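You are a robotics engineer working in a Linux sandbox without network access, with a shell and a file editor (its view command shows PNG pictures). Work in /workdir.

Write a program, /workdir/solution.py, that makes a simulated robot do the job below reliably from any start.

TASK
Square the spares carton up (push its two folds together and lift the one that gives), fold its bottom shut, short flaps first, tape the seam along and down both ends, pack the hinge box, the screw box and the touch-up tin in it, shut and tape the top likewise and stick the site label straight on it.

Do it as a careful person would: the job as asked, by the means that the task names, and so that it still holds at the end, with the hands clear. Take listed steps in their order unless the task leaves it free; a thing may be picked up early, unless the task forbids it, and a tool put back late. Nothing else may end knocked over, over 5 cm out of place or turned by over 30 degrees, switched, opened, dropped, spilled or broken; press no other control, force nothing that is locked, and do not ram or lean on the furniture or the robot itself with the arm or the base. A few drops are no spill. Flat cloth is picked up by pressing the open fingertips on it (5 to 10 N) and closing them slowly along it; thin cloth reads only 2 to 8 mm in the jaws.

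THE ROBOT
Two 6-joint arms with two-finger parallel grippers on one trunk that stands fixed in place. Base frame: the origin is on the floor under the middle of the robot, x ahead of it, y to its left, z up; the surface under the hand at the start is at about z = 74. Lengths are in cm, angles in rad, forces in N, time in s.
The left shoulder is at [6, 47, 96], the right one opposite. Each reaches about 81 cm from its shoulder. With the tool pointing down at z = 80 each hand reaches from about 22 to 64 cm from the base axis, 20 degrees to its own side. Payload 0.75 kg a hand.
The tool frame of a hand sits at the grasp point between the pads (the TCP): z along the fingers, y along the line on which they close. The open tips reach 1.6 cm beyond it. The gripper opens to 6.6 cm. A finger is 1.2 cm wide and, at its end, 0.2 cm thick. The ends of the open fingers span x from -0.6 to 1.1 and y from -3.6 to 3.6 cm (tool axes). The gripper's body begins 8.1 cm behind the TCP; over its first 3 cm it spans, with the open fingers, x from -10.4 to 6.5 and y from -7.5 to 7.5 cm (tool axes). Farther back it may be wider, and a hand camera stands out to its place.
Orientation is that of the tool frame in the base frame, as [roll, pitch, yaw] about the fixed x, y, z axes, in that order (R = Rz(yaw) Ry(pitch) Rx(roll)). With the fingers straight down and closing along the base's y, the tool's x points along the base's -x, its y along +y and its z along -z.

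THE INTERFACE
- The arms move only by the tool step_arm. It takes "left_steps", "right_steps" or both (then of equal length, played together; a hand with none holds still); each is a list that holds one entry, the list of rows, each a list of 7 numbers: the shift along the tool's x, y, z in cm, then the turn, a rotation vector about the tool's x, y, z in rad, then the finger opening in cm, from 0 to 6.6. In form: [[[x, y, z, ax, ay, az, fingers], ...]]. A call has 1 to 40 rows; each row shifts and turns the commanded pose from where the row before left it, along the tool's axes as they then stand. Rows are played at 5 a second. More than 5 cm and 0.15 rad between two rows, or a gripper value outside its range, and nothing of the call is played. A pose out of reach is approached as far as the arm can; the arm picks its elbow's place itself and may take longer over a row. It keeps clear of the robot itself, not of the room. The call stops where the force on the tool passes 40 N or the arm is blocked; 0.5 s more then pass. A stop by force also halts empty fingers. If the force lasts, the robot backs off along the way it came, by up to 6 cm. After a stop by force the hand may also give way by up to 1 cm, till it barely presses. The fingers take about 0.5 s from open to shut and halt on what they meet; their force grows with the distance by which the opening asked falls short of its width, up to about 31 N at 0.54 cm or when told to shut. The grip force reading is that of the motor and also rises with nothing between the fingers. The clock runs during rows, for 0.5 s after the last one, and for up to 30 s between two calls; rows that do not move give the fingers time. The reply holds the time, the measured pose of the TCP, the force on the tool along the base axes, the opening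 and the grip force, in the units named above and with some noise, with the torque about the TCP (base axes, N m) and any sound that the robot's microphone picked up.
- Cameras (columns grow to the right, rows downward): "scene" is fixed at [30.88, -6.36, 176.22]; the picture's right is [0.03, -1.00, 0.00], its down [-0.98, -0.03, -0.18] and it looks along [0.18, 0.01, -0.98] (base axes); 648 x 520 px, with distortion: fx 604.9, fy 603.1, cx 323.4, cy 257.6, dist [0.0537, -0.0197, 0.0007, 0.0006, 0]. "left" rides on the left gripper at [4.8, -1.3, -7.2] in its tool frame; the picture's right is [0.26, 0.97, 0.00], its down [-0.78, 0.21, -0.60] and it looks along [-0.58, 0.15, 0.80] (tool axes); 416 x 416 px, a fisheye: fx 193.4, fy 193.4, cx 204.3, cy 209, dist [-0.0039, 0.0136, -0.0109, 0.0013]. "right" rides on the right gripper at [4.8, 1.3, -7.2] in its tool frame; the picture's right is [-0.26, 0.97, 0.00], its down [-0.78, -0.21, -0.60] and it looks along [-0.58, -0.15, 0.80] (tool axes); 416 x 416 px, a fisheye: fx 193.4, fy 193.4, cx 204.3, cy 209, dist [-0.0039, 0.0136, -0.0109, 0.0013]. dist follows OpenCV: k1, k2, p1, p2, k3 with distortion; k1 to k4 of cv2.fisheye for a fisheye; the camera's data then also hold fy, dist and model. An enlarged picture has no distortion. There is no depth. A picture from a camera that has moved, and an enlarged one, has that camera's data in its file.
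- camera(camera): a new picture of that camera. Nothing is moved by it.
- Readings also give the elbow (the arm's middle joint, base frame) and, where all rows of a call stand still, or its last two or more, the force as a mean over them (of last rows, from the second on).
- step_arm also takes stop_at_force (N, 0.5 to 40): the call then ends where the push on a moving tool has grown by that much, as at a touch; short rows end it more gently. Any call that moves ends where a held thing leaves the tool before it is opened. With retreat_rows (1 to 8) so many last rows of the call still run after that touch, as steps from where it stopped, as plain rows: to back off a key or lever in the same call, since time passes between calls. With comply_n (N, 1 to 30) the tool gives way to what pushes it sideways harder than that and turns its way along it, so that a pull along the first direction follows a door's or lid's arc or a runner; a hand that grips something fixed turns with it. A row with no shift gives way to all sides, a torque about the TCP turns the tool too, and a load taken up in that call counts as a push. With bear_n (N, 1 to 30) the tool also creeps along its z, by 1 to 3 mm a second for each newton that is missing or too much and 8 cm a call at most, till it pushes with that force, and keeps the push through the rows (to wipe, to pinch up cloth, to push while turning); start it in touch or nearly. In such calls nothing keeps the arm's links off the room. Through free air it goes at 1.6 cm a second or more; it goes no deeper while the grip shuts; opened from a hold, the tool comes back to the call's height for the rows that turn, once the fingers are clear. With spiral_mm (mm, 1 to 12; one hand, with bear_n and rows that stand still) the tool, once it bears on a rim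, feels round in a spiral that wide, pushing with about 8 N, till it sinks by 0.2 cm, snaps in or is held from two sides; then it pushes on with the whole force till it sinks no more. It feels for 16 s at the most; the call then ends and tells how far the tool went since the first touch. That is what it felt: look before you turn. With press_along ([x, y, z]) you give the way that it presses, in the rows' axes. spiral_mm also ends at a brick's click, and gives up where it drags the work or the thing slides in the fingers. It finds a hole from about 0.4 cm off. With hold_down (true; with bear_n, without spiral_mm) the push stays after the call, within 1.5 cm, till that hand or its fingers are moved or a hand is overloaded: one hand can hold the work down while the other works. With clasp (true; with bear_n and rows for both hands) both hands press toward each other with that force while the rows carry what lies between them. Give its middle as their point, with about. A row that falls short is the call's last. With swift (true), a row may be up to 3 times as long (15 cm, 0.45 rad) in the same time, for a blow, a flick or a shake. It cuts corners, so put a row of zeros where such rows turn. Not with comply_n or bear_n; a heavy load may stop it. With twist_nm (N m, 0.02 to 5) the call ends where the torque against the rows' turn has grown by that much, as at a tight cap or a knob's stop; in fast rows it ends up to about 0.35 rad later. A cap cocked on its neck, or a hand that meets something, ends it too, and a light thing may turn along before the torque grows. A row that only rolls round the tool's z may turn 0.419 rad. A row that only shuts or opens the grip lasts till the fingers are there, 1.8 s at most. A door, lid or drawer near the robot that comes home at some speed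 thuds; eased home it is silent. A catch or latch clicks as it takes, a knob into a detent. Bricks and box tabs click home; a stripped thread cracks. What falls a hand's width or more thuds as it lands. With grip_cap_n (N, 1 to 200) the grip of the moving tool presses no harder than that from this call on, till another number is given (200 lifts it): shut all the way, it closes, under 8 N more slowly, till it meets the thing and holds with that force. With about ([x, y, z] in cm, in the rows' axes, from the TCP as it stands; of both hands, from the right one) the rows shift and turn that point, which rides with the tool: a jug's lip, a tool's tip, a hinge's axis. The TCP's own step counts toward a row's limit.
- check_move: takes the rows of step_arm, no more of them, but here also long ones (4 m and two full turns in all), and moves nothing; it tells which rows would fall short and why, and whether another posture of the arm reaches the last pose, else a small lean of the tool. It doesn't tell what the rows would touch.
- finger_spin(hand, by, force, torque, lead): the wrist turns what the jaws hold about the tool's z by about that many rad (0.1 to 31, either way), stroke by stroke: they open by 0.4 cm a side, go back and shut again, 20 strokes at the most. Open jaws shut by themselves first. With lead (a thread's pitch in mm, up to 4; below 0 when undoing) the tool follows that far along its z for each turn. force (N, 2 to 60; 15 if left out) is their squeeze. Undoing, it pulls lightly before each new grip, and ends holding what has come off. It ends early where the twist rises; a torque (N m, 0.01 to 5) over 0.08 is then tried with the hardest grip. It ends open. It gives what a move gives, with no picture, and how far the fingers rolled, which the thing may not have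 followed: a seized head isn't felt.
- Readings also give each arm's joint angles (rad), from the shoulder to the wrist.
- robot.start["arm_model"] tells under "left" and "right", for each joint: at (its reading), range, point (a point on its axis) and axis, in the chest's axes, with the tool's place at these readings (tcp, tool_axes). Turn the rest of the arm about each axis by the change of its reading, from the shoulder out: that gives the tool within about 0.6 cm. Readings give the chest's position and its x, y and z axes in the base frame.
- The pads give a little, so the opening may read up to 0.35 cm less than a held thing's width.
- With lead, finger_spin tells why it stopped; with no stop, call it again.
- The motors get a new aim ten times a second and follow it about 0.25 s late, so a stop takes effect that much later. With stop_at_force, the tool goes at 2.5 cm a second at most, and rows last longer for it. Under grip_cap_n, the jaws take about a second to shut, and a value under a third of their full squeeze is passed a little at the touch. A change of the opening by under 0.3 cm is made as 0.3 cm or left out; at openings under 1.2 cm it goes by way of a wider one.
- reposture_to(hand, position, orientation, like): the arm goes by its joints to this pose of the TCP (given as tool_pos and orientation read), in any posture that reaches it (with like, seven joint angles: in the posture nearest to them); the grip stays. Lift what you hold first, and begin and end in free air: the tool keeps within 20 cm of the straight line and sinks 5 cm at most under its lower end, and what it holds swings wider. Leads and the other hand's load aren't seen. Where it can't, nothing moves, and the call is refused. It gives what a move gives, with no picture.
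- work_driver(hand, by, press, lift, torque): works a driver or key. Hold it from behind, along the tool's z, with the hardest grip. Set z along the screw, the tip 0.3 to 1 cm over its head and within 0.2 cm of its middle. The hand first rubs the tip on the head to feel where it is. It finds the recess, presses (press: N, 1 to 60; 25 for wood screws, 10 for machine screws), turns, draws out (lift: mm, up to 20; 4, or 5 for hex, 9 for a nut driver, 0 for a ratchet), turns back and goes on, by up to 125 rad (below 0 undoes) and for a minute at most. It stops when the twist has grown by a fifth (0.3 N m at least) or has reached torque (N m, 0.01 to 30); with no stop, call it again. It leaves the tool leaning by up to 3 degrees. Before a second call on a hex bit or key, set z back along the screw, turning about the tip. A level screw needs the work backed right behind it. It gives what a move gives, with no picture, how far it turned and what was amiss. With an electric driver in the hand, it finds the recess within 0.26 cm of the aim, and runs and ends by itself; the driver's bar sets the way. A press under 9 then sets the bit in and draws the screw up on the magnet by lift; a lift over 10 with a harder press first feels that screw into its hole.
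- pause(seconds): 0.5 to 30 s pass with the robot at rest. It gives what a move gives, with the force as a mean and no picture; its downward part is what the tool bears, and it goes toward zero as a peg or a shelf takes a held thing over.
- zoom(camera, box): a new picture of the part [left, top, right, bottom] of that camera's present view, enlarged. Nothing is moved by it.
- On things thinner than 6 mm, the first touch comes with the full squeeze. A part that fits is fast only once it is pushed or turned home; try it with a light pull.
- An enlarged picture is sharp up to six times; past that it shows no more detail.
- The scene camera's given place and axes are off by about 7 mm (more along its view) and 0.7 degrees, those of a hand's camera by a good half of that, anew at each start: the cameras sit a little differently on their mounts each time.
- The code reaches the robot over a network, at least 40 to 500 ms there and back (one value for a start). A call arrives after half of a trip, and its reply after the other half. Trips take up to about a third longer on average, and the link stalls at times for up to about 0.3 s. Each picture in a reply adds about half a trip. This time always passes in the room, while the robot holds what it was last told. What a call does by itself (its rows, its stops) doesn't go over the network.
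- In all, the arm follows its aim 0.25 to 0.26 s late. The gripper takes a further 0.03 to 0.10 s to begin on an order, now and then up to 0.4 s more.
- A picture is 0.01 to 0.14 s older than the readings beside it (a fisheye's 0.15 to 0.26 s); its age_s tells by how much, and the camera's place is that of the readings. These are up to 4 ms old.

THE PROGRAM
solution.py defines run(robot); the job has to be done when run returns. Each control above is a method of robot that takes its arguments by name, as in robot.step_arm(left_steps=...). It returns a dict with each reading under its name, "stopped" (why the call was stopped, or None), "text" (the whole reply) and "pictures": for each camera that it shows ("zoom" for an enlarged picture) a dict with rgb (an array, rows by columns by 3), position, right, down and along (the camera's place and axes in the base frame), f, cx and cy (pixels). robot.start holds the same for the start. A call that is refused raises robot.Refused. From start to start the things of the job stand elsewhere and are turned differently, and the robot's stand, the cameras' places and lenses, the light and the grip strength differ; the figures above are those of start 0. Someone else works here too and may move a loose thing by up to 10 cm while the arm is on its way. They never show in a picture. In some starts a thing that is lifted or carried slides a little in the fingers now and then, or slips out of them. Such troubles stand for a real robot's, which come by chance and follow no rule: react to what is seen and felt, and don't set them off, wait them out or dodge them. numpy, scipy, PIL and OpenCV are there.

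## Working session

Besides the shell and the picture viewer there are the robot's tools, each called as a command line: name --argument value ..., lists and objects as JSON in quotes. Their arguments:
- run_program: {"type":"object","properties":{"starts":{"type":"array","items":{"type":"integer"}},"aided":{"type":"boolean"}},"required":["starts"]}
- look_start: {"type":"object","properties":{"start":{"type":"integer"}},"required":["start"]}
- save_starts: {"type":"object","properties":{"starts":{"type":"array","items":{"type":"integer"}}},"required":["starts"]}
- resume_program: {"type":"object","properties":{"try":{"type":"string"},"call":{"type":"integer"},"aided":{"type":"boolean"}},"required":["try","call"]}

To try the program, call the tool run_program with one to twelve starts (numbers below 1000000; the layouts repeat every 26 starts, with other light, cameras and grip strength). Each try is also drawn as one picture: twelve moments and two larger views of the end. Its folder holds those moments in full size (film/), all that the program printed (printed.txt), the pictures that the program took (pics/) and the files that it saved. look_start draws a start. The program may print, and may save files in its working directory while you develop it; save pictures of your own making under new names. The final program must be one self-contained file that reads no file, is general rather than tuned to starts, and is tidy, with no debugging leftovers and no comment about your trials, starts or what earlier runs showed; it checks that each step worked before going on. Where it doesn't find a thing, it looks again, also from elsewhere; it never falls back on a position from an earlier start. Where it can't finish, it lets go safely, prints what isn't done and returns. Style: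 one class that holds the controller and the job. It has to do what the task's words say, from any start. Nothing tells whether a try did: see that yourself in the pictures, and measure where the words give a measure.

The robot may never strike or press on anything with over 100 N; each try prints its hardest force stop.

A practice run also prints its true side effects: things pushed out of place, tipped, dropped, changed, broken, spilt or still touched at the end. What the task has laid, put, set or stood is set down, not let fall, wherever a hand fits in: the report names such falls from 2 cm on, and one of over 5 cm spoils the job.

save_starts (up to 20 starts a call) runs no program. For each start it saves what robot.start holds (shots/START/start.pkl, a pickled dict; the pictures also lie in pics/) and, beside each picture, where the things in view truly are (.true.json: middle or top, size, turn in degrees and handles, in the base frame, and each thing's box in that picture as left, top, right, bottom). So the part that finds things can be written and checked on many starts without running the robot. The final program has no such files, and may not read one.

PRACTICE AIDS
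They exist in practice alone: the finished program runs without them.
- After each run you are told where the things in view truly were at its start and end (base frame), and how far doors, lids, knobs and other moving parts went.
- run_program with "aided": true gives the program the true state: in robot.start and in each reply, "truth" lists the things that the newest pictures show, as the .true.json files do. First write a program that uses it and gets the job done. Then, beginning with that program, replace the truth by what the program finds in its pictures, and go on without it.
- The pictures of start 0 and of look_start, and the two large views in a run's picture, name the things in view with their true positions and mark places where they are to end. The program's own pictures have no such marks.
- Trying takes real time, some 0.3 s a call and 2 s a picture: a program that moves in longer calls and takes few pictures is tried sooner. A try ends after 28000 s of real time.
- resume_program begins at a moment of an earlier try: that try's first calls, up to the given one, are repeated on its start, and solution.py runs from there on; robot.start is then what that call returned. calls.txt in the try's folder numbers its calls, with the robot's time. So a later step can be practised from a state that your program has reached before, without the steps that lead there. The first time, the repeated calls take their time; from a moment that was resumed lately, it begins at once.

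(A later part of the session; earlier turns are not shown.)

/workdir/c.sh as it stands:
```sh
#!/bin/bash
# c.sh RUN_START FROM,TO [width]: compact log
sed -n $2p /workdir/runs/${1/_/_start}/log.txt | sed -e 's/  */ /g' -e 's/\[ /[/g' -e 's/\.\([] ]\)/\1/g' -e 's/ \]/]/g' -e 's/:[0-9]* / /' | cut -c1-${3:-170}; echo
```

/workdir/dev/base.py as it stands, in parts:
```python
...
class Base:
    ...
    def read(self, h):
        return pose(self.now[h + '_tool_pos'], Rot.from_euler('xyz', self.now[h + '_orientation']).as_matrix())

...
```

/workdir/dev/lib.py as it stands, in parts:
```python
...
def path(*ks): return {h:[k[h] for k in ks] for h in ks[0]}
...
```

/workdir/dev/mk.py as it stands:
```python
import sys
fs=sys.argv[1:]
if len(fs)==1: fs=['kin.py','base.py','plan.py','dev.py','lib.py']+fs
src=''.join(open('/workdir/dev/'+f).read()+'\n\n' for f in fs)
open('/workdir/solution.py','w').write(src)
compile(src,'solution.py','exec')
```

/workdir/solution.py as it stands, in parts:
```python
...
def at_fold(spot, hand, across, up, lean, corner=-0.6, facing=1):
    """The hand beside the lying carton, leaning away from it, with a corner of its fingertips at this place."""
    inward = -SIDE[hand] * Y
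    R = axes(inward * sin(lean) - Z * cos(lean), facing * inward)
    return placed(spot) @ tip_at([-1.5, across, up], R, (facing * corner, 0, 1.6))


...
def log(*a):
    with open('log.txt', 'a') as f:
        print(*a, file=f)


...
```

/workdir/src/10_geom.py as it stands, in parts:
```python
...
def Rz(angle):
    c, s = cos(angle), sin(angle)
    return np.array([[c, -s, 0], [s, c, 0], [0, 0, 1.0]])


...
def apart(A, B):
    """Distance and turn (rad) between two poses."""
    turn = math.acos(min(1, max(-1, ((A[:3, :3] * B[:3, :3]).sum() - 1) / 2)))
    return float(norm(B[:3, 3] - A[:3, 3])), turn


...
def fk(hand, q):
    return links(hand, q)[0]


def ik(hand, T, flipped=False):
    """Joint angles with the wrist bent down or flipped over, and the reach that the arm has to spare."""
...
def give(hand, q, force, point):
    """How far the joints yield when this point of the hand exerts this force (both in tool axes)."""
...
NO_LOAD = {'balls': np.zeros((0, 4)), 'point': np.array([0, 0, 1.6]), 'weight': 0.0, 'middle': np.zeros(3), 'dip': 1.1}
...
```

```bash
cd /workdir/src && cat dev_overlay.py x_job.py st.sh mk.py; sed -n 1,130p 10_geom.py
```

```text
# ================================================================ development overlay
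import os, pickle, sys, time
np.set_printoptions(precision=2, suppress=True, linewidth=220)


def log(*a):
    with open('log.txt', 'a') as f:
        print(*a, file=f)


class Dev(Packer):
    TRACE = ()
    share = []

    def __init__(self, robot, state=None):
        self.calls, self.things, self.stage = 0, {}, ''
        if state:
            self.robot = robot
            self.__dict__.update(pickle.load(open(state, 'rb'))); self.errors['known'] = np.zeros(6); self.heard = []
            self.load = {h: NO_LOAD if not len(l['balls']) else l if l['weight'] else LABEL_LOAD for h, l in self.load.items()}
            self.__dict__.setdefault('planned', {}); self.__dict__.setdefault('rest', dict.fromkeys(HANDS, REST)); self.obstacles.update(STAND)
            self.latest = []; self.__dict__.setdefault('possible', ()); self.__dict__.setdefault('in_hand', None); self.__dict__.setdefault('state', [n for n in CARTON if n in self.spots][-1])
        else:
            super().__init__(robot)
            self.truths(robot.start)
        self.number = -1

    def save(self, name):
        d = {k: v for k, v in self.__dict__.items() if k not in ('robot', 'script', 'latest')}
        d['now'] = {k: v for k, v in self.now.items() if k != 'pictures'}
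        pickle.dump(d, open(name + '.pkl', 'wb'))
        log(f'== {name} call {self.calls} t {self.now["time"]:.0f}')

    def truths(self, r):
        for t in r.get('truth', []):
            self.things[t['name'].replace('spares carton ', '')] = dict(t, call=self.calls)

    def where(self):
        f, out = sys._getframe(2), []
        while f:
            if f.f_code.co_name not in ('call', 'move', 'travel', 'grip', 'relax', 'where', 'run', 'look', 'looks', '<listcomp>', 'wrapped', 'play', 'approach', 'withdraw', '<module>', '<lambda>') and 'solution' in f.f_code.co_filename:
                out.append(f'{f.f_code.co_name}:{f.f_lineno}')
            f = f.f_back
        return out[0] if out else ''

    def call(self, name, **k):
        self.calls += 1
        r = super().call(name, **k)
        self.truths(r)
        if name in ('camera', 'zoom'):
            for cam, p in r['pictures'].items():
                os.makedirs('dump', exist_ok=True)
                pickle.dump(dict(pic=p, src=k['camera'], now={a: v for a, v in self.now.items() if a != 'pictures'}, things=self.things, errors=self.errors,
                                 grey=self.grey, spots=self.spots, where=self.where(), calls=self.calls), open(f'dump/{self.calls:04d}_{k["camera"]}.pkl', 'wb'))
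        else:
            extra = [l for l in r['text'].split('\n') if l and not l.startswith(('left_', 'right_', 'time', 'chest', 'left joints', 'right joints', 'stops so far'))]
            if extra:
                log('  NOTE', self.calls, ' | '.join(extra)[:230])
        return r

    def play(self, script, first=0, last=None):
        w = self.why(script)
        if w and w != self.__dict__.get('script'): log('  tight', self.where(), w)
        self.script = w
        super().play(script, first, last)

    def report(self, e):
        import traceback
        log('TROUBLE', e, [(t.name, t.lineno) for t in traceback.extract_tb(e.__traceback__) if t.name not in ('attempt', 'move', 'play')])
        self.call('camera', camera='scene'); self.angles()
        self.mishaps = self.__dict__.get('mishaps', []) + [(self.number, str(e)[:30])]
        if self.mishaps.count(self.mishaps[-1]) > 2: log('FAILED repeatedly'); raise KeyboardInterrupt

    def confirm(self, colour, points, complaint):
        maps, weights = self.overhead(self.latest, np.array([points]), [colour])
        log('  confirm', colour, ''.join('-' if w < .3 else str(min(9, int(m * 10))) for m, w in zip(maps[colour][0], weights.sum(axis=0)[0])))
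        super().confirm(colour, points, complaint)

    def seam(self, view, rim):
        r = super().seam(view, rim); log('  seam', view['camera'], np.round(r, 2)); return r

    def label_error(self, name, place, views):
        self.share = []
        try: e = super().label_error(name, place, views)
        finally: log('  label shares', np.round([s[name] for s in self.share], 2))
        t, c = self.things.get('site label'), self.things.get('inside')
        log('  label', name, e.round(1), 'true yaw', t and c and round(wrap(t['yaw'] + 90 - c['yaw'], 180), 1))
        return e

    def attempt(self, step, check, hands=HANDS, tries=4):
        name = '_'.join([step.func.__name__, step.args[0].split()[0]]) if hasattr(step, 'func') else step.__name__
        if hands != HANDS:
            self.save(f'{self.number}t')
            return super().attempt(step, check, hands, tries)
        self.number += 1
        if self.number < FIRST: return
        if self.number >= LAST: raise KeyboardInterrupt
        import resource; log(f'#### {self.number} {name} t={self.now["time"]:.0f} cpu={time.process_time():.0f} mem={resource.getrusage(resource.RUSAGE_SELF).ru_maxrss // 1024}')
        try: super().attempt(step, check, hands, tries)
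        except RuntimeError as e:
            self.report(e); log('FAILED', name); raise
        self.angles(); self.save(str(self.number + 1))
        if name == 'plan': log(self.edges, self.stations)
        if name == 'shut' and PEEK: self.peek(self.state)

    def why(b, script, lim=0.6):
        out = {}
        def put(k, v):
            if v < lim: out[k] = min(out.get(k, 9), round(float(v), 1))
        post, _, _ = b.trace(script)
        for h in HANDS:
            q = None; jaw = b.jaw[h]; load = b.load[h]
            for n, st in enumerate(script):
                jaw = st.get('jaws', {}).get(h, jaw); ps = st.get(h, [])
                for T in [ps] if isinstance(ps, np.ndarray) else ps:
                    load = st.get('load', load); T = inv(footing(h, b.errors[h])) @ T
                    if st.get('free') or q is None:
                        q = post[n] if st.get('free') else b.q[h]; sg = np.sign(q[4])
                    q, r = ik_near(h, T, q); put(f'{h[0]}{n}reach', r + .3); put(f'{h[0]}{n}strength', strength(h, q, load['weight'])); m = q - b.errors[h][:6]; d = np.minimum(m - LIMITS[:, 0], LIMITS[:, 1] - m)
                    put(f'{h[0]}{n}j{d.argmin()+1}', 25 * d.min()); put(f'{h[0]}{n}sing', 4.3 * min(sg * q[4], sg * m[4]))
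                    B = b.balls(h, q, jaw, load)
                    for o in FIXED:
                        if o in b.obstacles and not (o == 'gun' and any('load' in s and s['load']['weight'] > 3 for s in script)) and not (o == 'label' and any(s.get('load') is LABEL_LOAD for s in script)): g = gaps(B, b.obstacles[o]); put(f'{h[0]}{n}{o}#{g.argmin()}', g.min() + lim)
        for n, st in enumerate(script):
            if 'passes' in st:
                for o in (*FIXED, *GOODS):
                    if o in b.obstacles: put(f'c{n}{o}', gap(np.column_stack([st['passes'], 0 * st['passes'][:, 0]]), b.obstacles[o]) + lim)
            if 'rests' in st: put(f'rest{n}', st['rests'][:, 0].min() - b.edges[0] + 3.5 + lim)
        return ' '.join(f'{k}={v if k[-1] in "hg" or k[-2] == "j" else round(v - lim, 1)}' for k, v in out.items())

    def move(self, left=None, right=None, **k):
        try:
            super().move(left, right, **k)
        finally:
            out = [f'[{self.calls}] {self.where()}']
            for h, g in zip(HANDS, (left, right)):
                if g is not None or h in (k.get('jaws') or {}) or h in (k.get('push') or {}):
                    M = self.tool(h)
                    out.append(f"{h[0].upper()} p{M[:3, 3].round(1)} e{(M[:3, 3] - self.aim(h)[:3, 3]).round(1)} F{np.round(self.now[h + '_force'])} w{self.width(h)}")
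            if self.load['right']['weight'] > 3 and right is not None:
                st = 'upright' if 'upright' in self.spots else 'inverted'; K = inv(placed(self.spots[st], RIM[st]))
                G = K @ self.tool('right') @ inv(self.grip_on_gun)
                out.append(f"roller {app(G, ROLLER).round(1)} aim {app(K @ self.aim('right') @ inv(self.grip_on_gun), ROLLER).round(1)} s{math.degrees(math.atan2(-G[2, 0], -G[0, 0])):.0f}")
            log(*out)
            with open('fric.txt', 'a') as f:
                for h, g in zip(HANDS, (left, right)):
                    if g is not None:
                        m = self.motors(h); print(h[0], self.where().split(':')[0], self.calls, round(norm(self.push[h]), 1), self.load[h]['weight'], k.get('speed', 18), *m.round(3), *self.trail[h].round(2), *(1000 * (m - ik_near(h, self.sent[h], m)[0])).round(1), file=f)
        if self.where().split(':')[0] in self.TRACE:
            self.snap()

    def true_spot(self, name):
        T = self.things
        if name in RIM and 'inside' in T:
            t = T['inside']; f = 'bottom' if name == 'inverted' else 'top'
            return np.array([*t['top'][:2], self.spots[name][2] + wrap(t['yaw'] - self.spots[name][2], 180), T['left wall']['now']]
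                            + [T.get(f'{w} {f} flap', {}).get('now', np.nan) for w in ('left', 'right', 'front', 'back')])
        k, dy = {'flat': ('spares carton', 90), 'lying': ('spares carton', 90), 'hinge box': ('hinge box', 0), 'screw box': ('screw box', 90), 'tin': ('touch-up tin', 0),
                 'gun': ('red tape gun', 0), 'label': ('site label', 90)}.get(name, (None, 0))
        if k in T:
            return np.array([*T[k]['centre'][:2], wrap(T[k]['yaw'] + dy)] + ([T['left wall']['now']] if name == 'lying' else []), float)

    def fit(self, views, spots, reaches, calibrate=False):
        r = super().fit(views, spots, reaches, calibrate)
        if not isinstance(self.share, list): self.share = []
        self.share.append(r[1])
        return r

    def find(self, name, views, *a, **k):
        self.share = []
        ok = super().find(name, views, *a, **k); t = self.true_spot(name)
        log(f'  find {name} {"" if ok else "FAILED"} share {np.round([s[name] for s in self.share], 2)} {self.spots[name].round(1)} true {None if t is None else t.round(1)}')
        return ok

    def identify(self):
        self.share = []
        state = super().identify(); t = self.true_spot(state)
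        log('  identify', state, [(k, round(v, 2)) for s in self.share for k, v in s.items()], self.spots[state].round(1), 'true', None if t is None else t.round(1))
        return state

    def stage_(self, name, *a):
        log(f'#### {name} {a} t={self.now["time"]:.0f} cpu={time.process_time():.0f}')
        getattr(self, name)(*a)
        self.angles(); self.save('_'.join([name, *[x.split()[0] for x in a if isinstance(x, str)]]))

    def snap(self, size=56):
        p = self.robot.start['pictures']['scene'] if 'scene0' not in self.__dict__ else self.scene0
        t = self.things['inside']['top']
        d = np.array([t[0], t[1], 86]) - p['position']; z = d @ p['along']
        u, v, r = p['cx'] + p['f'] * (d @ p['right']) / z, p['cy'] + p['f'] * (d @ p['down']) / z, size / 2 * p['f'] / z
        self.call('zoom', camera='scene', box=[int(b) for b in (max(0, u - r * 1.24), max(0, v - r), min(647, u + r * 1.24), min(519, v + r))])
        self.angles()

    def angles(self):
        ab = lambda n: ''.join(w[0] for w in n.split())
        new = {n: t for n, t in self.things.items() if t['call'] == self.calls}
        s = ' '.join(f"{ab(n)}={t['now']:.0f}" for n, t in sorted(new.items(), key=lambda x: x[0].split()[::-1]) if 'now' in t)
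        for n, t in new.items():
            if n in ('spares carton', 'inside'):
                s += f" | {n[:6]} {t.get('centre', t.get('top'))} y{t.get('yaw')} t{t.get('tilt')}"
        log('       T', s)


    def check_grip(self):
        self.share = []
        super().check_grip(); G = inv(self.grip_on_gun @ inv(gun_grip()))
        log('  slip', np.round([s['slip'] for s in self.share], 2), 'roller', app(G, ROLLER) - ROLLER, 'swing', round(math.degrees(math.atan2(G[0, 2], G[0, 0])), 1))
        if 'red tape gun' in self.things: self.gun_truth()

    def gun_truth(self):
        g = self.things['red tape gun']; G = inv(self.tool('right') @ inv(self.grip_on_gun))
        a, h = app(G, np.add(g['centre'], [.45, .45, 0])), app(G, np.add(g['handles'][0], [.45, .45, 0]))
        log(f"  gun in hand (age {self.calls - g['call']}): centre {(a - [0, 0, 2.9]).round(1)} handle {(h - [-9.3, -1.7, 2.9]).round(1)} pivot {math.degrees(math.atan2((h - a)[2], (a - h)[0])):.1f}")

    def true_roller(self):
        self.call('camera', camera='scene'); g = self.things['red tape gun']; t = self.true_spot(self.state)
        c, h = np.array(g['centre']), np.array(g['handles'][0]); x = unit(c - h); z = (self.tool('right') @ inv(self.grip_on_gun))[:3, 2]
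        R = axes(z - x * (z @ x), x) @ Rz(-math.degrees(math.atan2(1.7, 9.3))); G = inv(placed(t, RIM[self.state])) @ pose(c, R)
        log(f"     TRUE roller {app(G, ROLLER - [0, 0, 2.9]).round(1)} s{math.degrees(math.atan2(-G[2, 0], -G[0, 0])):.0f} carton {t[:4]} age {self.calls - g['call']}")

    def peek(self, state):
        K = placed(self.spots[state], RIM[state])
        for hand, T in (('left', pose(app(K, [23, -3, 6]), Rz(-35) @ DOWN)), ('right', pose(app(K, [-23, 3, 5]), Ry(-35) @ Rz(150) @ DOWN))):
            try: self.travel(hand, T, 6.6); self.look(hand); self.withdraw(hand)
            except RuntimeError as e: log('peek', e)

REPLAN, PEEK = False, True


def run(robot):
    import traceback
    b = Dev(robot, STATE)
    if STATE and FIRST > 1 and REPLAN: b.plan(); log(b.stations)
    if STATE and STATE.endswith('t.pkl') and STATE[-6].isdigit(): b.fold_longs = lambda: b.__dict__.pop('fold_longs')
    try:
        b.work()
    except KeyboardInterrupt:
        pass
    except Exception as e:
        log('FAILED', repr(e), [(t.name, t.lineno) for t in traceback.extract_tb(e.__traceback__)][1:])


STATE, FIRST, LAST = None, 0, 99
#!/bin/bash
# st.sh RUN_DIR|- STATE_NAME FIRST LAST : build the dev program resuming from a saved state
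cd /workdir/src; s=None; [ "$1" != - ] && s="'/workdir/runs/$1/$2.pkl'" && grep "^== $2 " ../runs/$1/log.txt
sed -i "s|^STATE, FIRST, LAST = .*|STATE, FIRST, LAST = $s, $3, $4|" x_job.py; python3 mk.py x_job.py
"""mk.py [x_file]: no argument builds the final program; with one, the development build."""
import sys,glob,os
os.chdir(os.path.dirname(os.path.abspath(__file__)))
fs=sorted(glob.glob('[1-8]*.py'))+(['dev_overlay.py',sys.argv[1]] if len(sys.argv)>1 else ['90_run.py'])
src=''.join(open(f).read() for f in fs)
compile(src,'solution.py','exec'); open('/workdir/solution.py','w').write(src)
"""Makes up, packs, tapes and labels the spares carton with two arms.

Lengths are in cm, forces in N; joint angles are in rad, all other angles in degrees.
"""
import contextlib
import functools
import itertools
import math
import re

import cv2
import numpy as np
from scipy.optimize import least_squares
from scipy.spatial.transform import Rotation

# ---------------------------------------------------------------- poses

X, Y, Z = np.eye(3)
TABLE = 74.0


def sin(angle):
    return math.sin(math.radians(angle))


def cos(angle):
    return math.cos(math.radians(angle))


def wrap(angle, period=360):
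    return (angle + period / 2) % period - period / 2


def norm(v):
    return np.linalg.norm(v, axis=-1)


def unit(v):
    return np.asarray(v, float) / norm(v)


def Rx(angle):
    c, s = cos(angle), sin(angle)
    return np.array([[1.0, 0, 0], [0, c, -s], [0, s, c]])


def Ry(angle):
    c, s = cos(angle), sin(angle)
    return np.array([[c, 0, s], [0, 1.0, 0], [-s, 0, c]])


def Rz(angle):
    c, s = cos(angle), sin(angle)
    return np.array([[c, -s, 0], [s, c, 0], [0, 0, 1.0]])


def rotvec(R):
    return Rotation.from_matrix(R).as_rotvec()


def rotation(vector):
    return cv2.Rodrigues(np.asarray(vector, float))[0]


def axes(z, x):
    """The rotation with this z axis whose x axis is nearest to x."""
    z = unit(z)
    y = unit(np.cross(z, x))
    return np.column_stack([np.cross(y, z), y, z])


def pose(position=(0, 0, 0), R=np.eye(3)):
    T = np.eye(4)
    T[:3, :3], T[:3, 3] = R, position
    return T


def offset(error):
    """The small move that a shift and a rotation vector make."""
    return pose(error[:3], rotation(error[3:]))


def placed(spot, z=TABLE):
    """The frame of a spot (x, y, yaw) at a height."""
    return pose([spot[0], spot[1], z], Rz(spot[2]))


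def change(spot, other):
    """How far two spots differ, a turn of five degrees counting as a centimetre."""
    return norm([spot[0] - other[0], spot[1] - other[1], wrap(spot[2] - other[2]) / 5])


def inv(T):
    return pose(-T[:3, :3].T @ T[:3, 3], T[:3, :3].T)


def app(T, points):
    return np.asarray(points, float) @ T[:3, :3].T + T[:3, 3]


def shifted(T, step):
    return pose(T[:3, 3] + step, T[:3, :3])


def back(T, distance):
    return shifted(T, -distance * T[:3, 2])


def blend(A, B, t):
    R = A[:3, :3] @ rotation(rotvec(A[:3, :3].T @ B[:3, :3]) * t)
    return pose(A[:3, 3] + t * (B[:3, 3] - A[:3, 3]), R)


def apart(A, B):
    """Distance and turn (rad) between two poses."""
    turn = math.acos(min(1, max(-1, ((A[:3, :3] * B[:3, :3]).sum() - 1) / 2)))
    return float(norm(B[:3, 3] - A[:3, 3])), turn


def tip_at(point, R, tip=(0, 0, 1.6)):
    """The tool pose that brings a point of the hand, the fingertips by default, to this place."""
    return pose(np.asarray(point, float) - R @ np.array(tip, float), R)


DOWN = axes(-Z, -X)

# ---------------------------------------------------------------- the arms

HANDS = ('left', 'right')
SIDE = {'left': 1, 'right': -1}
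```

```bash
cd /workdir/src && sed -n 130,239p 10_geom.py; cat > /workdir/bl.py <<'E'
import re,glob,sys
sys.path.insert(0,'/workdir')
import solution as S, numpy as np
for d in sorted(sum([glob.glob(f'/workdir/runs/{r}_start*') for r in sys.argv[1:]],[])):
    L=open(d+'/log.txt').read().split('\n')
    src=open(d+'/solution.py').read()
    ladder=eval(re.search(r'for height, force in (\(\(.*\)\)):',src).group(1)); n=0
    for i,l in enumerate(L):
        if 'TROUBLE' in l: n=0
        if 'lever' in l and 'L p' in l and 'R p' in l and i>1 and 'find flat' in L[i-1]+L[i-2]*('tight' in L[i-1]):
            fl=L[i-1] if 'find flat' in L[i-1] else L[i-2]
            spot=[float(x) for x in re.findall(r'\[(.*?)\]',fl)[1].split()]
            h,f=ladder[n]; n+=1
            T=S.at_fold(spot,'right',-28.4,h,28,0.6); q,_=S.ik('right',T)
            F=f*S.Rz(spot[2])[:,1]
            b=S.give('right',q,T[:3,:3].T@F,S.NO_LOAD['point'])
            dist,turn=S.apart(S.fk('right',q),S.fk('right',q+b))
            blk=any('blocked' in x for x in L[i:i+8])
            print(d[14:],f,'spot',spot,'off %.1f turn %.3f'%(dist,turn),'dq',b.round(3),'BLOCKED' if blk else '')
E
cd /workdir; python3 bl.py 093 095
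```

```text
SIDE = {'left': 1, 'right': -1}
OTHER = {'left': 'right', 'right': 'left'}
UPPER_ARM, FOREARM, HAND, CRANK = 30.59, 30.0, 20.0, 0.1974
LIMITS = np.array([[-3.05, 3.05], [-1.815, 1.2217], [0.035, 3.106], [-3.054, 3.054], [-1.8326, 2.199], [-3.054, 3.054]])
STIFFNESS = np.array([72.0, 320.0, 260.0, 75.0, 100.0, 12.0])  # N m per rad
TRAIL_UP = np.array([3, 8, 7, 5, 5, 6]) / 1000  # how far friction holds each joint back
TRAIL_DOWN = np.array([3, 6, 10, 5, 5, 6]) / 1000
SWEEP = np.array([50, 45, 35, 15, 20, 8.0])  # how far each joint moves the hand, per rad


def shoulder(hand):
    return np.array([6.0, 47.0 * SIDE[hand], 96.0])


def footing(hand, error):
    """What an arm's being set a little off on its stand does to its poses."""
    return pose(shoulder(hand)) @ offset(error[6:12]) @ pose(-shoulder(hand))


def links(hand, q):
    """Tool pose, elbow and wrist at these joint angles."""
    a = np.degrees(q)
    R = Rz(-SIDE[hand] * a[0])
    elbow = shoulder(hand) + R @ Ry(a[1] + math.degrees(CRANK))[:, 2] * UPPER_ARM
    R = R @ Ry(a[1] + a[2])
    wrist = elbow + R[:, 2] * FOREARM
    R = R @ Rz(-SIDE[hand] * a[3]) @ Ry(a[4]) @ Rz(-SIDE[hand] * a[5])
    return pose(wrist + R[:, 2] * HAND, R), elbow, wrist


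def fk(hand, q):
    return links(hand, q)[0]


def ik(hand, T, flipped=False):
    """Joint angles with the wrist bent down or flipped over, and the reach that the arm has to spare."""
    m, s = -SIDE[hand], -1 if flipped else 1
    w = T[:3, 3] - T[:3, 2] * HAND - shoulder(hand)
    spare = UPPER_ARM + FOREARM - math.sqrt(w @ w)
    d = min(max(UPPER_ARM + FOREARM - spare, 1), UPPER_ARM + FOREARM - 1e-6)
    head, lean = math.atan2(w[1], w[0]), math.atan2(math.hypot(w[0], w[1]), w[2])
    upper = lean - math.acos((UPPER_ARM ** 2 + d * d - FOREARM ** 2) / (2 * UPPER_ARM * d)) - CRANK
    fore = lean + math.acos((FOREARM ** 2 + d * d - UPPER_ARM ** 2) / (2 * FOREARM * d))
    W = (Rz(math.degrees(head)) @ Ry(math.degrees(fore))).T @ T[:3, :3]
    return np.array([m * head, upper, fore - upper, m * math.atan2(s * W[1, 2], s * W[0, 2]),
                     s * math.acos(max(-1, min(1, W[2, 2]))), m * math.atan2(s * W[2, 1], -s * W[2, 0])]), spare


def ik_near(hand, T, near):
    q, spare = ik(hand, T, near[4] < 0)
    return near + wrap(q - near, 2 * math.pi), spare


def give(hand, q, force, point):
    """How far the joints yield when this point of the hand exerts this force (both in tool axes)."""
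    if not force.any():
        return np.zeros(6)
    T = fk(hand, q)
    lever = np.array([app(fk(hand, q + d), point) - app(T, point) for d in np.eye(6) * 1e-4]) * 100
    return lever @ (T[:3, :3] @ force) / STIFFNESS


def strength(hand, q, weight):
    """How much farther out the shoulder could still lift the arm with this weight."""
    T, _, wrist = links(hand, q)
    return 67.5 - 2.7 * weight - (0.63, 0.37) @ norm((np.array([wrist, T[:3, 3]]) - shoulder(hand))[:, :2])


def finger_balls(jaw):
    """The fingers as balls (x, y, z, radius) in the tool frame."""
    finger = np.array([(0.2, 0.1, 1.1, 0.6), (0.1, 0.3, 0.2, 0.85), (-0.2, 0.5, -1.0, 1.25), (-0.6, 0.8, -2.7, 1.7), (-1.1, 1.3, -5.4, 2.6)])
    finger[:, 1] += jaw / 2
    return np.vstack([finger, finger * [1, -1, 1, 1]])


def hand_balls(hand, jaw):
    eye = -1.3 * SIDE[hand]
    rail = [(0, y, -9.5, 1.7) for y in (-5.8, -3, 0, 3, 5.8)]
    body = [(-7.4, 0, -11.9, 3.7), (-4, 0, -12.5, 2.2), (4.8, eye, -8.2, 1.8), (3.2, eye, -10.5, 2.0), (0, 0, -13, 3.7), (0, 0, -17, 3.7)]
    return np.vstack([finger_balls(jaw), rail, body])


def carried(T, balls):
    return np.column_stack([app(T, balls[:, :3]), balls[:, 3]])


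def block(T, size):
    """An obstacle, which is a list of boxes: one of this size about the frame T."""
    return [(inv(T), np.asarray(size, float) / 2)]


def gaps(balls, obstacle):
    d = np.array([np.abs(app(T, balls[:, :3])) - half for T, half in obstacle])
    return (norm(np.maximum(d, 0)) + np.minimum(d.max(axis=2), 0)).min(axis=0) - balls[:, 3]


def gap(balls, obstacle):
    return float(gaps(balls, obstacle).min())


def gap_between(a, b):
    return float((norm(a[:, None, :3] - b[None, :, :3]) - a[:, None, 3] - b[None, :, 3]).min())


STAND = {'table': block(pose([60, 0, 64]), [200, 200, 20]), 'plate': block(pose([0, 0, 80.75]), [39, 140, 6.5]),
         'mast': block(pose([-14, 0, 110]), [12, 16, 120])}
FIXED = ('plate', 'label', 'leaflet', 'gun')  # what the work has to keep clear of
NO_LOAD = {'balls': np.zeros((0, 4)), 'point': np.array([0, 0, 1.6]), 'weight': 0.0, 'middle': np.zeros(3), 'dip': 1.1}
REST = np.array([0.2, -0.45, 1.85, 0.0, 1.55, 0.0])

093_start34 16 spot [43.0, -5.1, 0.6] off 3.4 turn 0.072 dq [ 0.08 -0.   -0.    0.02  0.02  0.  ] 
093_start38 16 spot [44.1, -15.5, 3.8] off 3.9 turn 0.082 dq [0.09 0.   0.01 0.02 0.02 0.  ] 
093_start38 16 spot [44.4, -14.4, 4.6] off 4.0 turn 0.083 dq [0.09 0.   0.01 0.02 0.02 0.  ] 
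093_start38 18 spot [44.4, -14.0, 4.5] off 4.5 turn 0.093 dq [0.1  0.   0.01 0.03 0.02 0.  ] 
093_start38 20 spot [44.6, -14.5, 4.2] off 5.0 turn 0.103 dq [0.11 0.   0.01 0.03 0.02 0.  ] 
093_start38 22 spot [44.4, -14.2, 4.7] off 5.5 turn 0.114 dq [0.12 0.   0.01 0.03 0.03 0.  ] 
093_start38 18 spot [44.3, -13.9, 5.1] off 4.5 turn 0.093 dq [0.1  0.   0.01 0.03 0.02 0.  ] 
093_start38 16 spot [43.6, -14.2, 6.6] off 4.1 turn 0.084 dq [0.09 0.   0.01 0.03 0.02 0.  ] 
093_start38 18 spot [43.9, -14.0, 5.5] off 4.5 turn 0.093 dq [0.1  0.   0.01 0.03 0.02 0.  ] 
093_start38 20 spot [43.5, -13.5, 6.5] off 5.0 turn 0.104 dq [0.11 0.   0.01 0.03 0.02 0.  ] 
093_start38 22 spot [44.1, -14.0, 5.0] off 5.5 turn 0.114 dq [0.12 0.   0.01 0.03 0.03 0.  ] 
093_start38 18 spot [44.2, -13.8, 5.1] off 4.5 turn 0.093 dq [0.1  0.   0.01 0.03 0.02 0.  ] 
093_start38 16 spot [44.2, -13.7, 5.0] off 4.0 turn 0.083 dq [0.09 0.   0.01 0.02 0.02 0.  ] 
093_start38 18 spot [44.2, -13.7, 4.9] off 4.5 turn 0.093 dq [0.1  0.   0.01 0.03 0.02 0.  ] 
093_start38 20 spot [44.1, -13.2, 5.0] off 5.0 turn 0.103 dq [0.11 0.   0.01 0.03 0.02 0.  ] 
093_start38 22 spot [43.9, -12.7, 5.4] off 5.5 turn 0.113 dq [0.12 0.   0.01 0.03 0.03 0.  ] 
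093_start38 18 spot [43.4, -12.2, 6.1] off 4.5 turn 0.093 dq [0.1  0.   0.01 0.03 0.02 0.  ] 
093_start38 22 spot [44.3, -15.0, 5.8] off 5.6 turn 0.116 dq [0.12 0.   0.01 0.03 0.03 0.  ] 
093_start42 16 spot [44.8, -10.7, -2.5] off 3.3 turn 0.073 dq [0.08 0.   0.   0.02 0.02 0.  ] 
093_start42 16 spot [45.9, -10.1, -4.9] off 3.3 turn 0.072 dq [ 0.08 -0.   -0.    0.02  0.02  0.  ] 
093_start42 16 spot [45.7, -11.5, -4.2] off 3.3 turn 0.073 dq [0.08 0.   0.   0.02 0.02 0.  ] 
093_start42 18 spot [45.6, -10.3, -2.8] off 3.9 turn 0.083 dq [0.09 0.   0.   0.03 0.02 0.  ] 
093_start45 16 spot [44.7, -13.4, 13.1] off 4.9 turn 0.093 dq [0.1  0.   0.01 0.03 0.02 0.  ] 
093_start45 18 spot [44.8, -12.9, 12.5] off 5.5 turn 0.104 dq [0.11 0.   0.01 0.03 0.02 0.  ] 
093_start45 20 spot [45.0, -12.6, 11.6] off 6.0 turn 0.115 dq [0.12 0.   0.01 0.04 0.02 0.  ] 
093_start45 16 spot [44.7, -12.3, 13.4] off 5.0 turn 0.094 dq [0.1  0.   0.01 0.03 0.02 0.  ] 
093_start45 18 spot [44.6, -12.4, 11.4] off 5.3 turn 0.102 dq [0.11 0.   0.01 0.03 0.02 0.  ] 
093_start45 20 spot [44.9, -13.3, 13.6] off 6.2 turn 0.118 dq [0.12 0.   0.01 0.04 0.02 0.  ] 
093_start45 22 spot [45.0, -13.1, 13.1] off 6.8 turn 0.129 dq [0.14 0.01 0.01 0.04 0.03 0.  ] 
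093_start45 18 spot [45.1, -12.9, 12.2] off 5.5 turn 0.105 dq [0.11 0.   0.01 0.03 0.02 0.  ] 
093_start45 22 spot [45.1, -12.5, 12.0] off 6.7 turn 0.128 dq [0.13 0.   0.01 0.04 0.03 0.  ] BLOCKED
093_start45 16 spot [45.2, -12.1, 10.9] off 4.8 turn 0.092 dq [0.1  0.   0.01 0.03 0.02 0.  ] 
093_start45 16 spot [44.6, -12.8, 14.0] off 5.0 turn 0.094 dq [0.1  0.   0.01 0.03 0.02 0.  ] 
093_start45 18 spot [44.4, -12.5, 13.2] off 5.5 turn 0.104 dq [0.11 0.   0.01 0.03 0.02 0.  ] 
093_start45 20 spot [44.9, -13.4, 13.7] off 6.3 turn 0.118 dq [0.12 0.   0.01 0.04 0.02 0.  ] 
093_start45 22 spot [44.9, -13.1, 13.0] off 6.8 turn 0.129 dq [0.14 0.01 0.01 0.04 0.03 0.  ] 
093_start45 18 spot [45.2, -13.1, 12.1] off 5.5 turn 0.105 dq [0.11 0.   0.01 0.03 0.02 0.  ] 
093_start45 22 spot [45.1, -12.6, 11.9] off 6.7 turn 0.127 dq [0.13 0.   0.01 0.04 0.03 0.  ] BLOCKED
093_start48 16 spot [43.1, 3.4, -2.3] off 3.3 turn 0.066 dq [ 0.07 -0.   -0.01  0.02  0.01  0.  ] 
093_start53 16 spot [45.1, -0.0, -5.6] off 3.1 turn 0.066 dq [ 0.07 -0.   -0.01  0.02  0.01  0.  ] 
093_start55 16 spot [44.5, -5.0, -2.2] off 3.3 turn 0.071 dq [ 0.08 -0.   -0.    0.02  0.02  0.  ] 
093_start55 16 spot [45.0, -5.0, -2.6] off 3.4 turn 0.071 dq [ 0.08 -0.   -0.    0.02  0.02  0.  ] 
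093_start63 16 spot [43.5, -13.5, 1.9] off 3.6 turn 0.078 dq [0.08 0.   0.01 0.02 0.02 0.  ] 
093_start70 16 spot [45.7, -9.1, -6.0] off 3.1 turn 0.069 dq [ 0.08 -0.   -0.    0.02  0.02  0.  ] 
095_start28 21 spot [44.0, -2.9, -2.8] off 4.2 turn 0.090 dq [ 0.1  -0.   -0.01  0.03  0.02  0.  ] 
095_start31 21 spot [44.5, -13.4, 3.8] off 5.2 turn 0.107 dq [0.11 0.   0.01 0.03 0.03 0.  ] 
095_start31 23 spot [44.9, -12.8, 3.6] off 5.7 turn 0.118 dq [0.13 0.   0.01 0.04 0.03 0.  ] BLOCKED
095_start31 21 spot [44.9, -12.3, 3.2] off 5.2 turn 0.107 dq [0.12 0.   0.01 0.03 0.03 0.  ] 
095_start31 21 spot [44.8, -12.3, 4.7] off 5.4 turn 0.109 dq [0.12 0.   0.01 0.03 0.02 0.  ] BLOCKED
095_start34 21 spot [43.0, -5.1, 1.3] off 4.6 turn 0.096 dq [ 0.11 -0.   -0.    0.03  0.02  0.  ] 
095_start35 21 spot [44.4, -0.1, 15.5] off 7.5 turn 0.128 dq [0.14 0.   0.   0.04 0.02 0.  ] BLOCKED
095_start35 21 spot [44.2, 0.7, 14.9] off 7.4 turn 0.127 dq [0.14 0.   0.   0.04 0.02 0.  ] BLOCKED
095_start35 21 spot [44.1, 1.3, 14.5] off 7.3 turn 0.126 dq [0.14 0.   0.   0.04 0.02 0.  ] BLOCKED
095_start38 21 spot [44.3, -14.8, 4.8] off 5.2 turn 0.109 dq [0.12 0.   0.01 0.03 0.03 0.  ] 
095_start38 23 spot [44.1, -14.2, 6.8] off 6.0 turn 0.122 dq [0.13 0.   0.01 0.04 0.03 0.  ] BLOCKED
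095_start38 21 spot [44.0, -13.7, 6.1] off 5.3 turn 0.110 dq [0.12 0.   0.01 0.03 0.03 0.  ] 
095_start41 21 spot [45.7, -2.3, -6.3] off 4.1 turn 0.087 dq [ 0.1  -0.   -0.01  0.03  0.02  0.  ] 
095_start42 21 spot [44.3, -10.3, -2.3] off 4.3 turn 0.095 dq [0.1  0.   0.   0.03 0.03 0.  ] 
095_start42 23 spot [44.5, -9.8, -2.3] off 4.8 turn 0.105 dq [0.11 0.   0.   0.03 0.03 0.  ] BLOCKED
095_start42 21 spot [44.6, -9.4, -3.0] off 4.3 turn 0.094 dq [ 0.1  -0.   -0.    0.03  0.02  0.  ] 
095_start42 23 spot [44.8, -11.0, -2.9] off 4.7 turn 0.105 dq [0.11 0.   0.   0.03 0.03 0.  ] 
095_start42 23 spot [45.0, -10.7, -3.7] off 4.7 turn 0.103 dq [0.11 0.   0.   0.03 0.03 0.  ] 
095_start45 21 spot [43.4, -13.7, 5.8] off 5.2 turn 0.108 dq [0.11 0.   0.01 0.03 0.03 0.  ] 
095_start47 21 spot [44.3, -14.0, -1.2] off 4.5 turn 0.099 dq [0.1  0.   0.01 0.03 0.03 0.  ] 
095_start49 21 spot [44.8, -19.5, 1.5] off 5.0 turn 0.107 dq [0.11 0.   0.01 0.03 0.03 0.  ] 
095_start63 21 spot [43.1, -13.3, 2.1] off 4.6 turn 0.101 dq [0.11 0.   0.01 0.03 0.03 0.  ] 
095_start70 21 spot [45.7, -9.4, -6.9] off 4.0 turn 0.090 dq [ 0.1  -0.   -0.    0.03  0.02  0.  ] 
```

```bash
cd /workdir && ./c.sh 095_31 98,201 170 | grep -v "let_go\|^ find"
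```

```text
[108] bring_flat L p[42.2 -0.1 75.9] e[0 0.3 0.1] F[1 -2 -2] w5.02 R p[45 -42.9 75.9] e[0 0.1 0.1] F[-4 -0 2] w4.99
[109] bring_flat L p[42.4 1.2 82.9] e[0.3 0.2 0.3] F[2 -0 -4] w5.02 R p[45.5 -44.6 82.7] e[0.4 -0.1 0.1] F[0 -1 -4] w4.99
[110] bring_flat L p[31 42.4 110.3] e[-0.2 0.6 -0.7] F[5 -1 2] w5.02
[111] bring_flat R p[31.1 -41.7 111.1] e[-0.3 0.2 -0.1] F[1 -0 -3] w4.99
[114] lever L p[42.1 0.2 81.8] e[-0 0.1 0] F[-5 6 1] w4.03
[115] lever R p[45.2 -44.4 81.6] e[0.2 0.3 -0.1] F[1 0 3] w4.0
[119] lever L p[42 0.2 76.4] e[-0.2 0.1 -0.3] F[-4 4 2] w4.03 R p[44.7 -44.6 76.5] e[-0.3 0 -0.2] F[-3 1 2] w4.0
[120] lever L p[42.2 0.3 75.6] e[0 0.2 -0.1] F[-4 5 16] w3.9 R p[44.9 -44.7 75.5] e[-0.1 -0.1 -0.2] F[-8 0 11] w3.94
[121] lever L p[42.2 0.3 75.6] e[0 0.2 -0.1] F[-3 4 21] w3.9 R p[45.3 -44.7 77.2] e[0.2 -0.2 0.4] F[2 0 -4] w4.0
[122] lever R p[45.2 -44.3 76.2] e[0.2 -0 0.1] F[-1 -1 2] w4.0
[123] lever R p[45 -43.6 75.8] e[0.1 -0.5 -0.1] F[2 -2 0] w4.0
[124] lever L p[43.5 1.1 75.6] e[1.3 1 -0.1] F[1 14 21] w4.03 R p[44.7 -42.8 75.8] e[-0.2 0.3 -0.1] F[2 -18 1] w4.0
[125] lever R p[44.5 -42.6 77.2] e[-0.4 0.5 -0.6] F[5 -18 -4] w4.0
[126] lever L p[43.6 1.2 75.6] e[1.4 1.1 -0.1] F[0 6 18] w4.03 R p[45.1 -41.2 85.6] e[0.4 -1 0.6] F[1 -7 -2] w4.0
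[127] lever L p[43.6 1.2 75.6] e[1.4 1.1 -0.1] F[1 3 11] w4.0 R p[45.1 -42.7 76.6] e[0.1 0.4 0.2] F[-4 -1 2] w4.0
[128] lever L p[43.2 0.8 75.7] e[1 0.7 -0.1] F[-5 9 5] w4.0 R p[45.4 -43.1 76.6] e[0.5 0 0.2] F[-5 1 2] w4.0
[129] lever L p[42.7 1 83.8] e[0.6 0 1.1] F[0 0 -4] w4.03 R p[45.3 -44.8 83.1] e[0.3 -0.2 0.4] F[0 0 -3] w4.0
[130] lever L p[30.9 42 110.7] e[-0.3 0.1 -0.3] F[5 0 1] w4.03
[131] lever R p[31.3 -41.9 111.2] e[-0.1 0.1 0.1] F[1 1 -1] w4.0
[134] lever L p[42.6 0.5 81.8] e[0 -0.2 0.1] F[-5 6 2] w4.03
[135] lever R p[45.3 -43.9 81.6] e[-0 0 -0.1] F[2 -1 3] w4.0
[139] lever L p[42.5 0.9 76.5] e[-0.1 0.2 -0.2] F[0 -0 2] w4.03 R p[45.3 -44 76.8] e[0 -0.2 0.1] F[1 -1 2] w4.0
[140] lever L p[42.6 0.9 75.6] e[-0 0.3 -0.1] F[-5 7 18] w3.94 R p[44.9 -44 75.5] e[-0.4 -0.1 -0.2] F[-7 -0 18] w3.87
[141] lever L p[42.6 0.9 75.6] e[-0 0.3 -0.1] F[-2 4 22] w3.9 R p[45 -43.7 76.9] e[-0.3 0.1 0] F[0 0 -5] w4.0
[142] lever R p[45 -43.4 75.9] e[-0.3 0.2 -0.2] F[-2 0 3] w4.0
[143] lever R p[45.3 -42.8 75.7] e[0.1 -0.5 -0.2] F[-1 -3 1] w4.0
 NOTE 144 stopped in row 11 (right hand) the arm was blocked (hand on something outside); the commanded pose is now the measured one
[144] lever L p[42.5 0.9 75.6] e[0 0 0] F[-1 2 6] w3.97 R p[45.3 -42.8 75.7] e[0 0 0] F[2 -0 0] w4.0
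TROUBLE a move ended early stopped in row 11 (right hand): the arm was blocked (hand on something outside); the commanded pose is now the measured one [('square_up', 1805
 T bbf=0 fbf=0 lbf=0 rbf=-0 btf=0 ftf=0 ltf=0 rtf=0 bw=178 lw=2 | inside [40.6, -12.5, 82.9] y-86.0 tNone
 identify flat [('flat', np.float64(1.0))] [44.9 -12.3 3.3] true [44.7 -13.3 4]
[156] lever L p[42.4 1.1 81.5] e[-0.3 -0.1 -0.2] F[-4 6 1] w3.97
[157] lever R p[45 -43.2 81.6] e[-0.1 0.1 -0.1] F[0 -1 2] w4.0
[161] lever L p[42.6 1.4 76.7] e[-0.1 0.1 -0] F[0 -0 2] w3.97 R p[45.2 -43.3 76.8] e[0 0.1 0.1] F[1 0 2] w4.0
[162] lever L p[42.5 1.6 75.6] e[-0.1 0.4 -0.1] F[-7 10 21] w3.78 R p[44.9 -43.5 75.5] e[-0.2 -0.1 -0.2] F[-3 0 14] w3.9
[163] lever L p[42.6 1.6 75.7] e[-0.1 0.4 -0.1] F[-14 16 26] w3.74 R p[45.1 -43.4 77.1] e[-0 -0.2 0.2] F[4 -0 -4] w4.0
[164] lever R p[45 -43 76.1] e[-0.1 0 -0.1] F[1 -0 2] w4.0
[165] lever R p[44.9 -42.2 75.8] e[-0.2 -0.3 -0.2] F[-2 -2 3] w4.0
[166] lever L p[42.6 1.7 75.6] e[-0.1 0.4 -0.1] F[-14 23 29] w3.71 R p[45 -42 75.8] e[-0.1 -0.2 -0.2] F[0 -21 2] w4.0
 NOTE 167 stopped in row 2 (left hand) the force on the tool passed its limit at 40 N (the readings are from after the stop); the commanded pose is now the measured one
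[167] lever R p[44.9 -42.1 75.8] e[0 0 0] F[0 -1 1] w4.0
TROUBLE a move ended early stopped in row 2 (left hand): the force on the tool passed its limit at 40 N (the readings are from after the stop); the commanded pose is now 
 T bbf=0 fbf=0 lbf=0 rbf=-0 ftf=0 ltf=0 rtf=0 bw=178 lw=2 | inside [40.6, -11.7, 82.9] y-87.0 tNone
 identify flat [('flat', np.float64(0.98))] [44.9 -11.5 3] true [44.7 -13.3 4]
[179] bring_flat L p[42.5 2.8 81.5] e[-0.1 0.1 -0.2] F[-6 6 2] w4.93
[180] bring_flat R p[44.5 -42.2 81.7] e[-0.4 0.1 0] F[0 -0 3] w4.99
[184] bring_flat L p[42.4 3 76.6] e[-0.2 0.3 -0.2] F[-0 0 2] w4.93 R p[44.9 -42.4 76.6] e[-0 -0.1 -0] F[1 0 2] w4.99
[185] bring_flat L p[42.5 3 75.8] e[-0.1 0.4 0.1] F[-10 11 23] w4.8 R p[44.7 -42.5 75.5] e[-0.2 -0.1 -0.1] F[-6 -1 21] w4.86
[186] bring_flat L p[42.8 2.7 77.3] e[0.2 0.1 0.4] F[4 -4 -2] w5.02 R p[44.8 -42.4 76.6] e[-0.2 -0 0.1] F[3 -0 -3] w4.99
[187] bring_flat L p[43.1 1.4 76.4] e[0.4 -0.1 0.4] F[-5 7 2] w5.02 R p[45 -41.9 75.6] e[0.1 -0.8 -0.1] F[-8 -5 6] w5.06
[188] bring_flat L p[42.5 0.4 76.7] e[-0.2 -1 0.6] F[-5 5 2] w5.02 R p[45.1 -41.6 75.6] e[0.2 -0.5 -0.1] F[-2 -7 8] w5.02
[189] bring_flat L p[42.1 -1.3 76.6] e[-0.1 -0.9 0.6] F[-7 7 5] w5.02 R p[45 -41.6 75.6] e[0.1 1.4 -0.1] F[3 2 3] w5.02
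[190] bring_flat L p[42.2 -1.3 76.6] e[-0.1 -0.9 0.6] F[-7 5 4] w5.02 R p[45 -41.7 75.6] e[0.1 1.3 -0.1] F[5 5 4] w4.96
[191] bring_flat L p[42.9 1 83.3] e[0.7 -0 0.4] F[0 -1 -4] w5.02 R p[45.2 -44.6 83] e[0.2 -0.1 0.5] F[0 -0 -3] w4.99
[192] bring_flat L p[31.1 42.1 110.8] e[-0.1 0.3 -0.2] F[4 -2 2] w5.02
[193] bring_flat R p[31.2 -41.9 111.1] e[-0.2 0.1 -0] F[1 -0 -2] w4.99
[196] bring_flat L p[42.4 2.8 81.6] e[-0.1 -0.3 -0.1] F[-4 4 2] w5.02
[197] bring_flat R p[44.7 -41.8 81.5] e[-0.2 0.1 -0.1] F[-1 1 2] w4.99
[201] bring_flat L p[42.3 3.2 76.5] e[-0.2 0.1 -0.2] F[-0 0 2] w5.02 R p[45.2 -42 76.6] e[0.3 -0.1 -0] F[0 -1 2] w4.99
[202] bring_flat L p[42.4 3.4 75.8] e[-0.1 0.3 0.1] F[-5 7 18] w4.93 R p[44.6 -42.1 75.5] e[-0.3 -0.2 -0.1] F[-5 -1 19] w4.83
[203] bring_flat L p[42.5 3.4 77] e[-0 0.3 0.2] F[1 -1 -4] w5.02 R p[44.8 -42 76.7] e[-0.1 -0.1 0.1] F[2 -1 -4] w4.99
[204] bring_flat L p[42.8 2 76.2] e[0.3 0.1 0.1] F[-5 6 2] w5.02 R p[44.8 -40.8 75.7] e[-0.1 -0 -0.1] F[-3 -2 2] w4.99
[205] bring_flat L p[42.6 1.6 76.3] e[0.1 -0.3 0.3] F[-2 5 2] w5.02 R p[44.7 -40.4 75.7] e[-0.1 0.4 -0.1] F[-3 -2 2] w4.99
[206] bring_flat L p[42.2 -1 76.6] e[-0 -0.6 0.6] F[-6 8 3] w5.02 R p[45 -42 75.7] e[0 1 -0.1] F[3 -0 -0] w4.99
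[207] bring_flat L p[42.4 -0.9 76.6] e[0.2 -0.4 0.6] F[-2 1 4] w5.02 R p[44.9 -42.2 75.6] e[-0.1 0.8 -0.1] F[4 3 4] w4.99
[208] bring_flat L p[42.5 1 83.4] e[0.4 -0 0.6] F[2 -1 -3] w5.02 R p[45.1 -44.5 83.1] e[0.1 0 0.5] F[-0 0 -4] w4.99
[209] bring_flat L p[30.7 42 111] e[-0.5 0.1 0] F[3 -1 3] w5.02
[210] bring_flat R p[30.9 -41.8 111] e[-0.5 0.2 -0.1] F[2 0 -3] w4.99
[213] lever L p[42.1 1.3 81.3] e[-0.1 0.1 -0.4] F[-5 6 0] w4.03
[214] lever R p[45.9 -43.1 81.4] e[0.1 0.2 -0.3] F[0 -0 2] w4.0
[218] lever L p[42 1.2 76.8] e[-0.2 0.1 0.1] F[0 -1 3] w4.03 R p[46 -43.3 76.8] e[0.2 -0 0.1] F[1 -1 3] w4.0
[219] lever L p[42.1 1.3 75.6] e[-0.2 0.1 -0.1] F[-7 9 19] w3.9 R p[45.6 -43.3 75.5] e[-0.3 -0 -0.2] F[-1 -1 12] w4.06
[220] lever L p[42 1.3 75.6] e[-0.2 0.2 -0.1] F[-7 8 22] w3.9 R p[45.9 -43.4 77.4] e[0 -0.2 0.5] F[4 -0 -5] w4.0
[221] lever R p[45.8 -43 76.3] e[-0 0 0] F[1 -0 1] w4.0
[222] lever R p[45.6 -42.4 75.8] e[-0.1 -0.6 -0.2] F[-1 -3 2] w4.0
 NOTE 223 stopped in row 10 (right hand) the arm was blocked (hand on something outside); the commanded pose is now the measured one
[223] lever L p[42 1.3 75.6] e[0 0 0] F[-0 2 6] w3.97 R p[45.5 -42.4 75.7] e[0 0 0] F[2 -2 0] w4.0
TROUBLE a move ended early stopped in row 10 (right hand): the arm was blocked (hand on something outside); the commanded pose is now the measured one [('square_up', 1805
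 T bbf=0 fbf=0 lbf=0 btf=0 ftf=0 ltf=0 rtf=0 bw=178 lw=2 | inside [40.4, -12.1, 82.9] y-85.0 tNone
FAILED repeatedly
```

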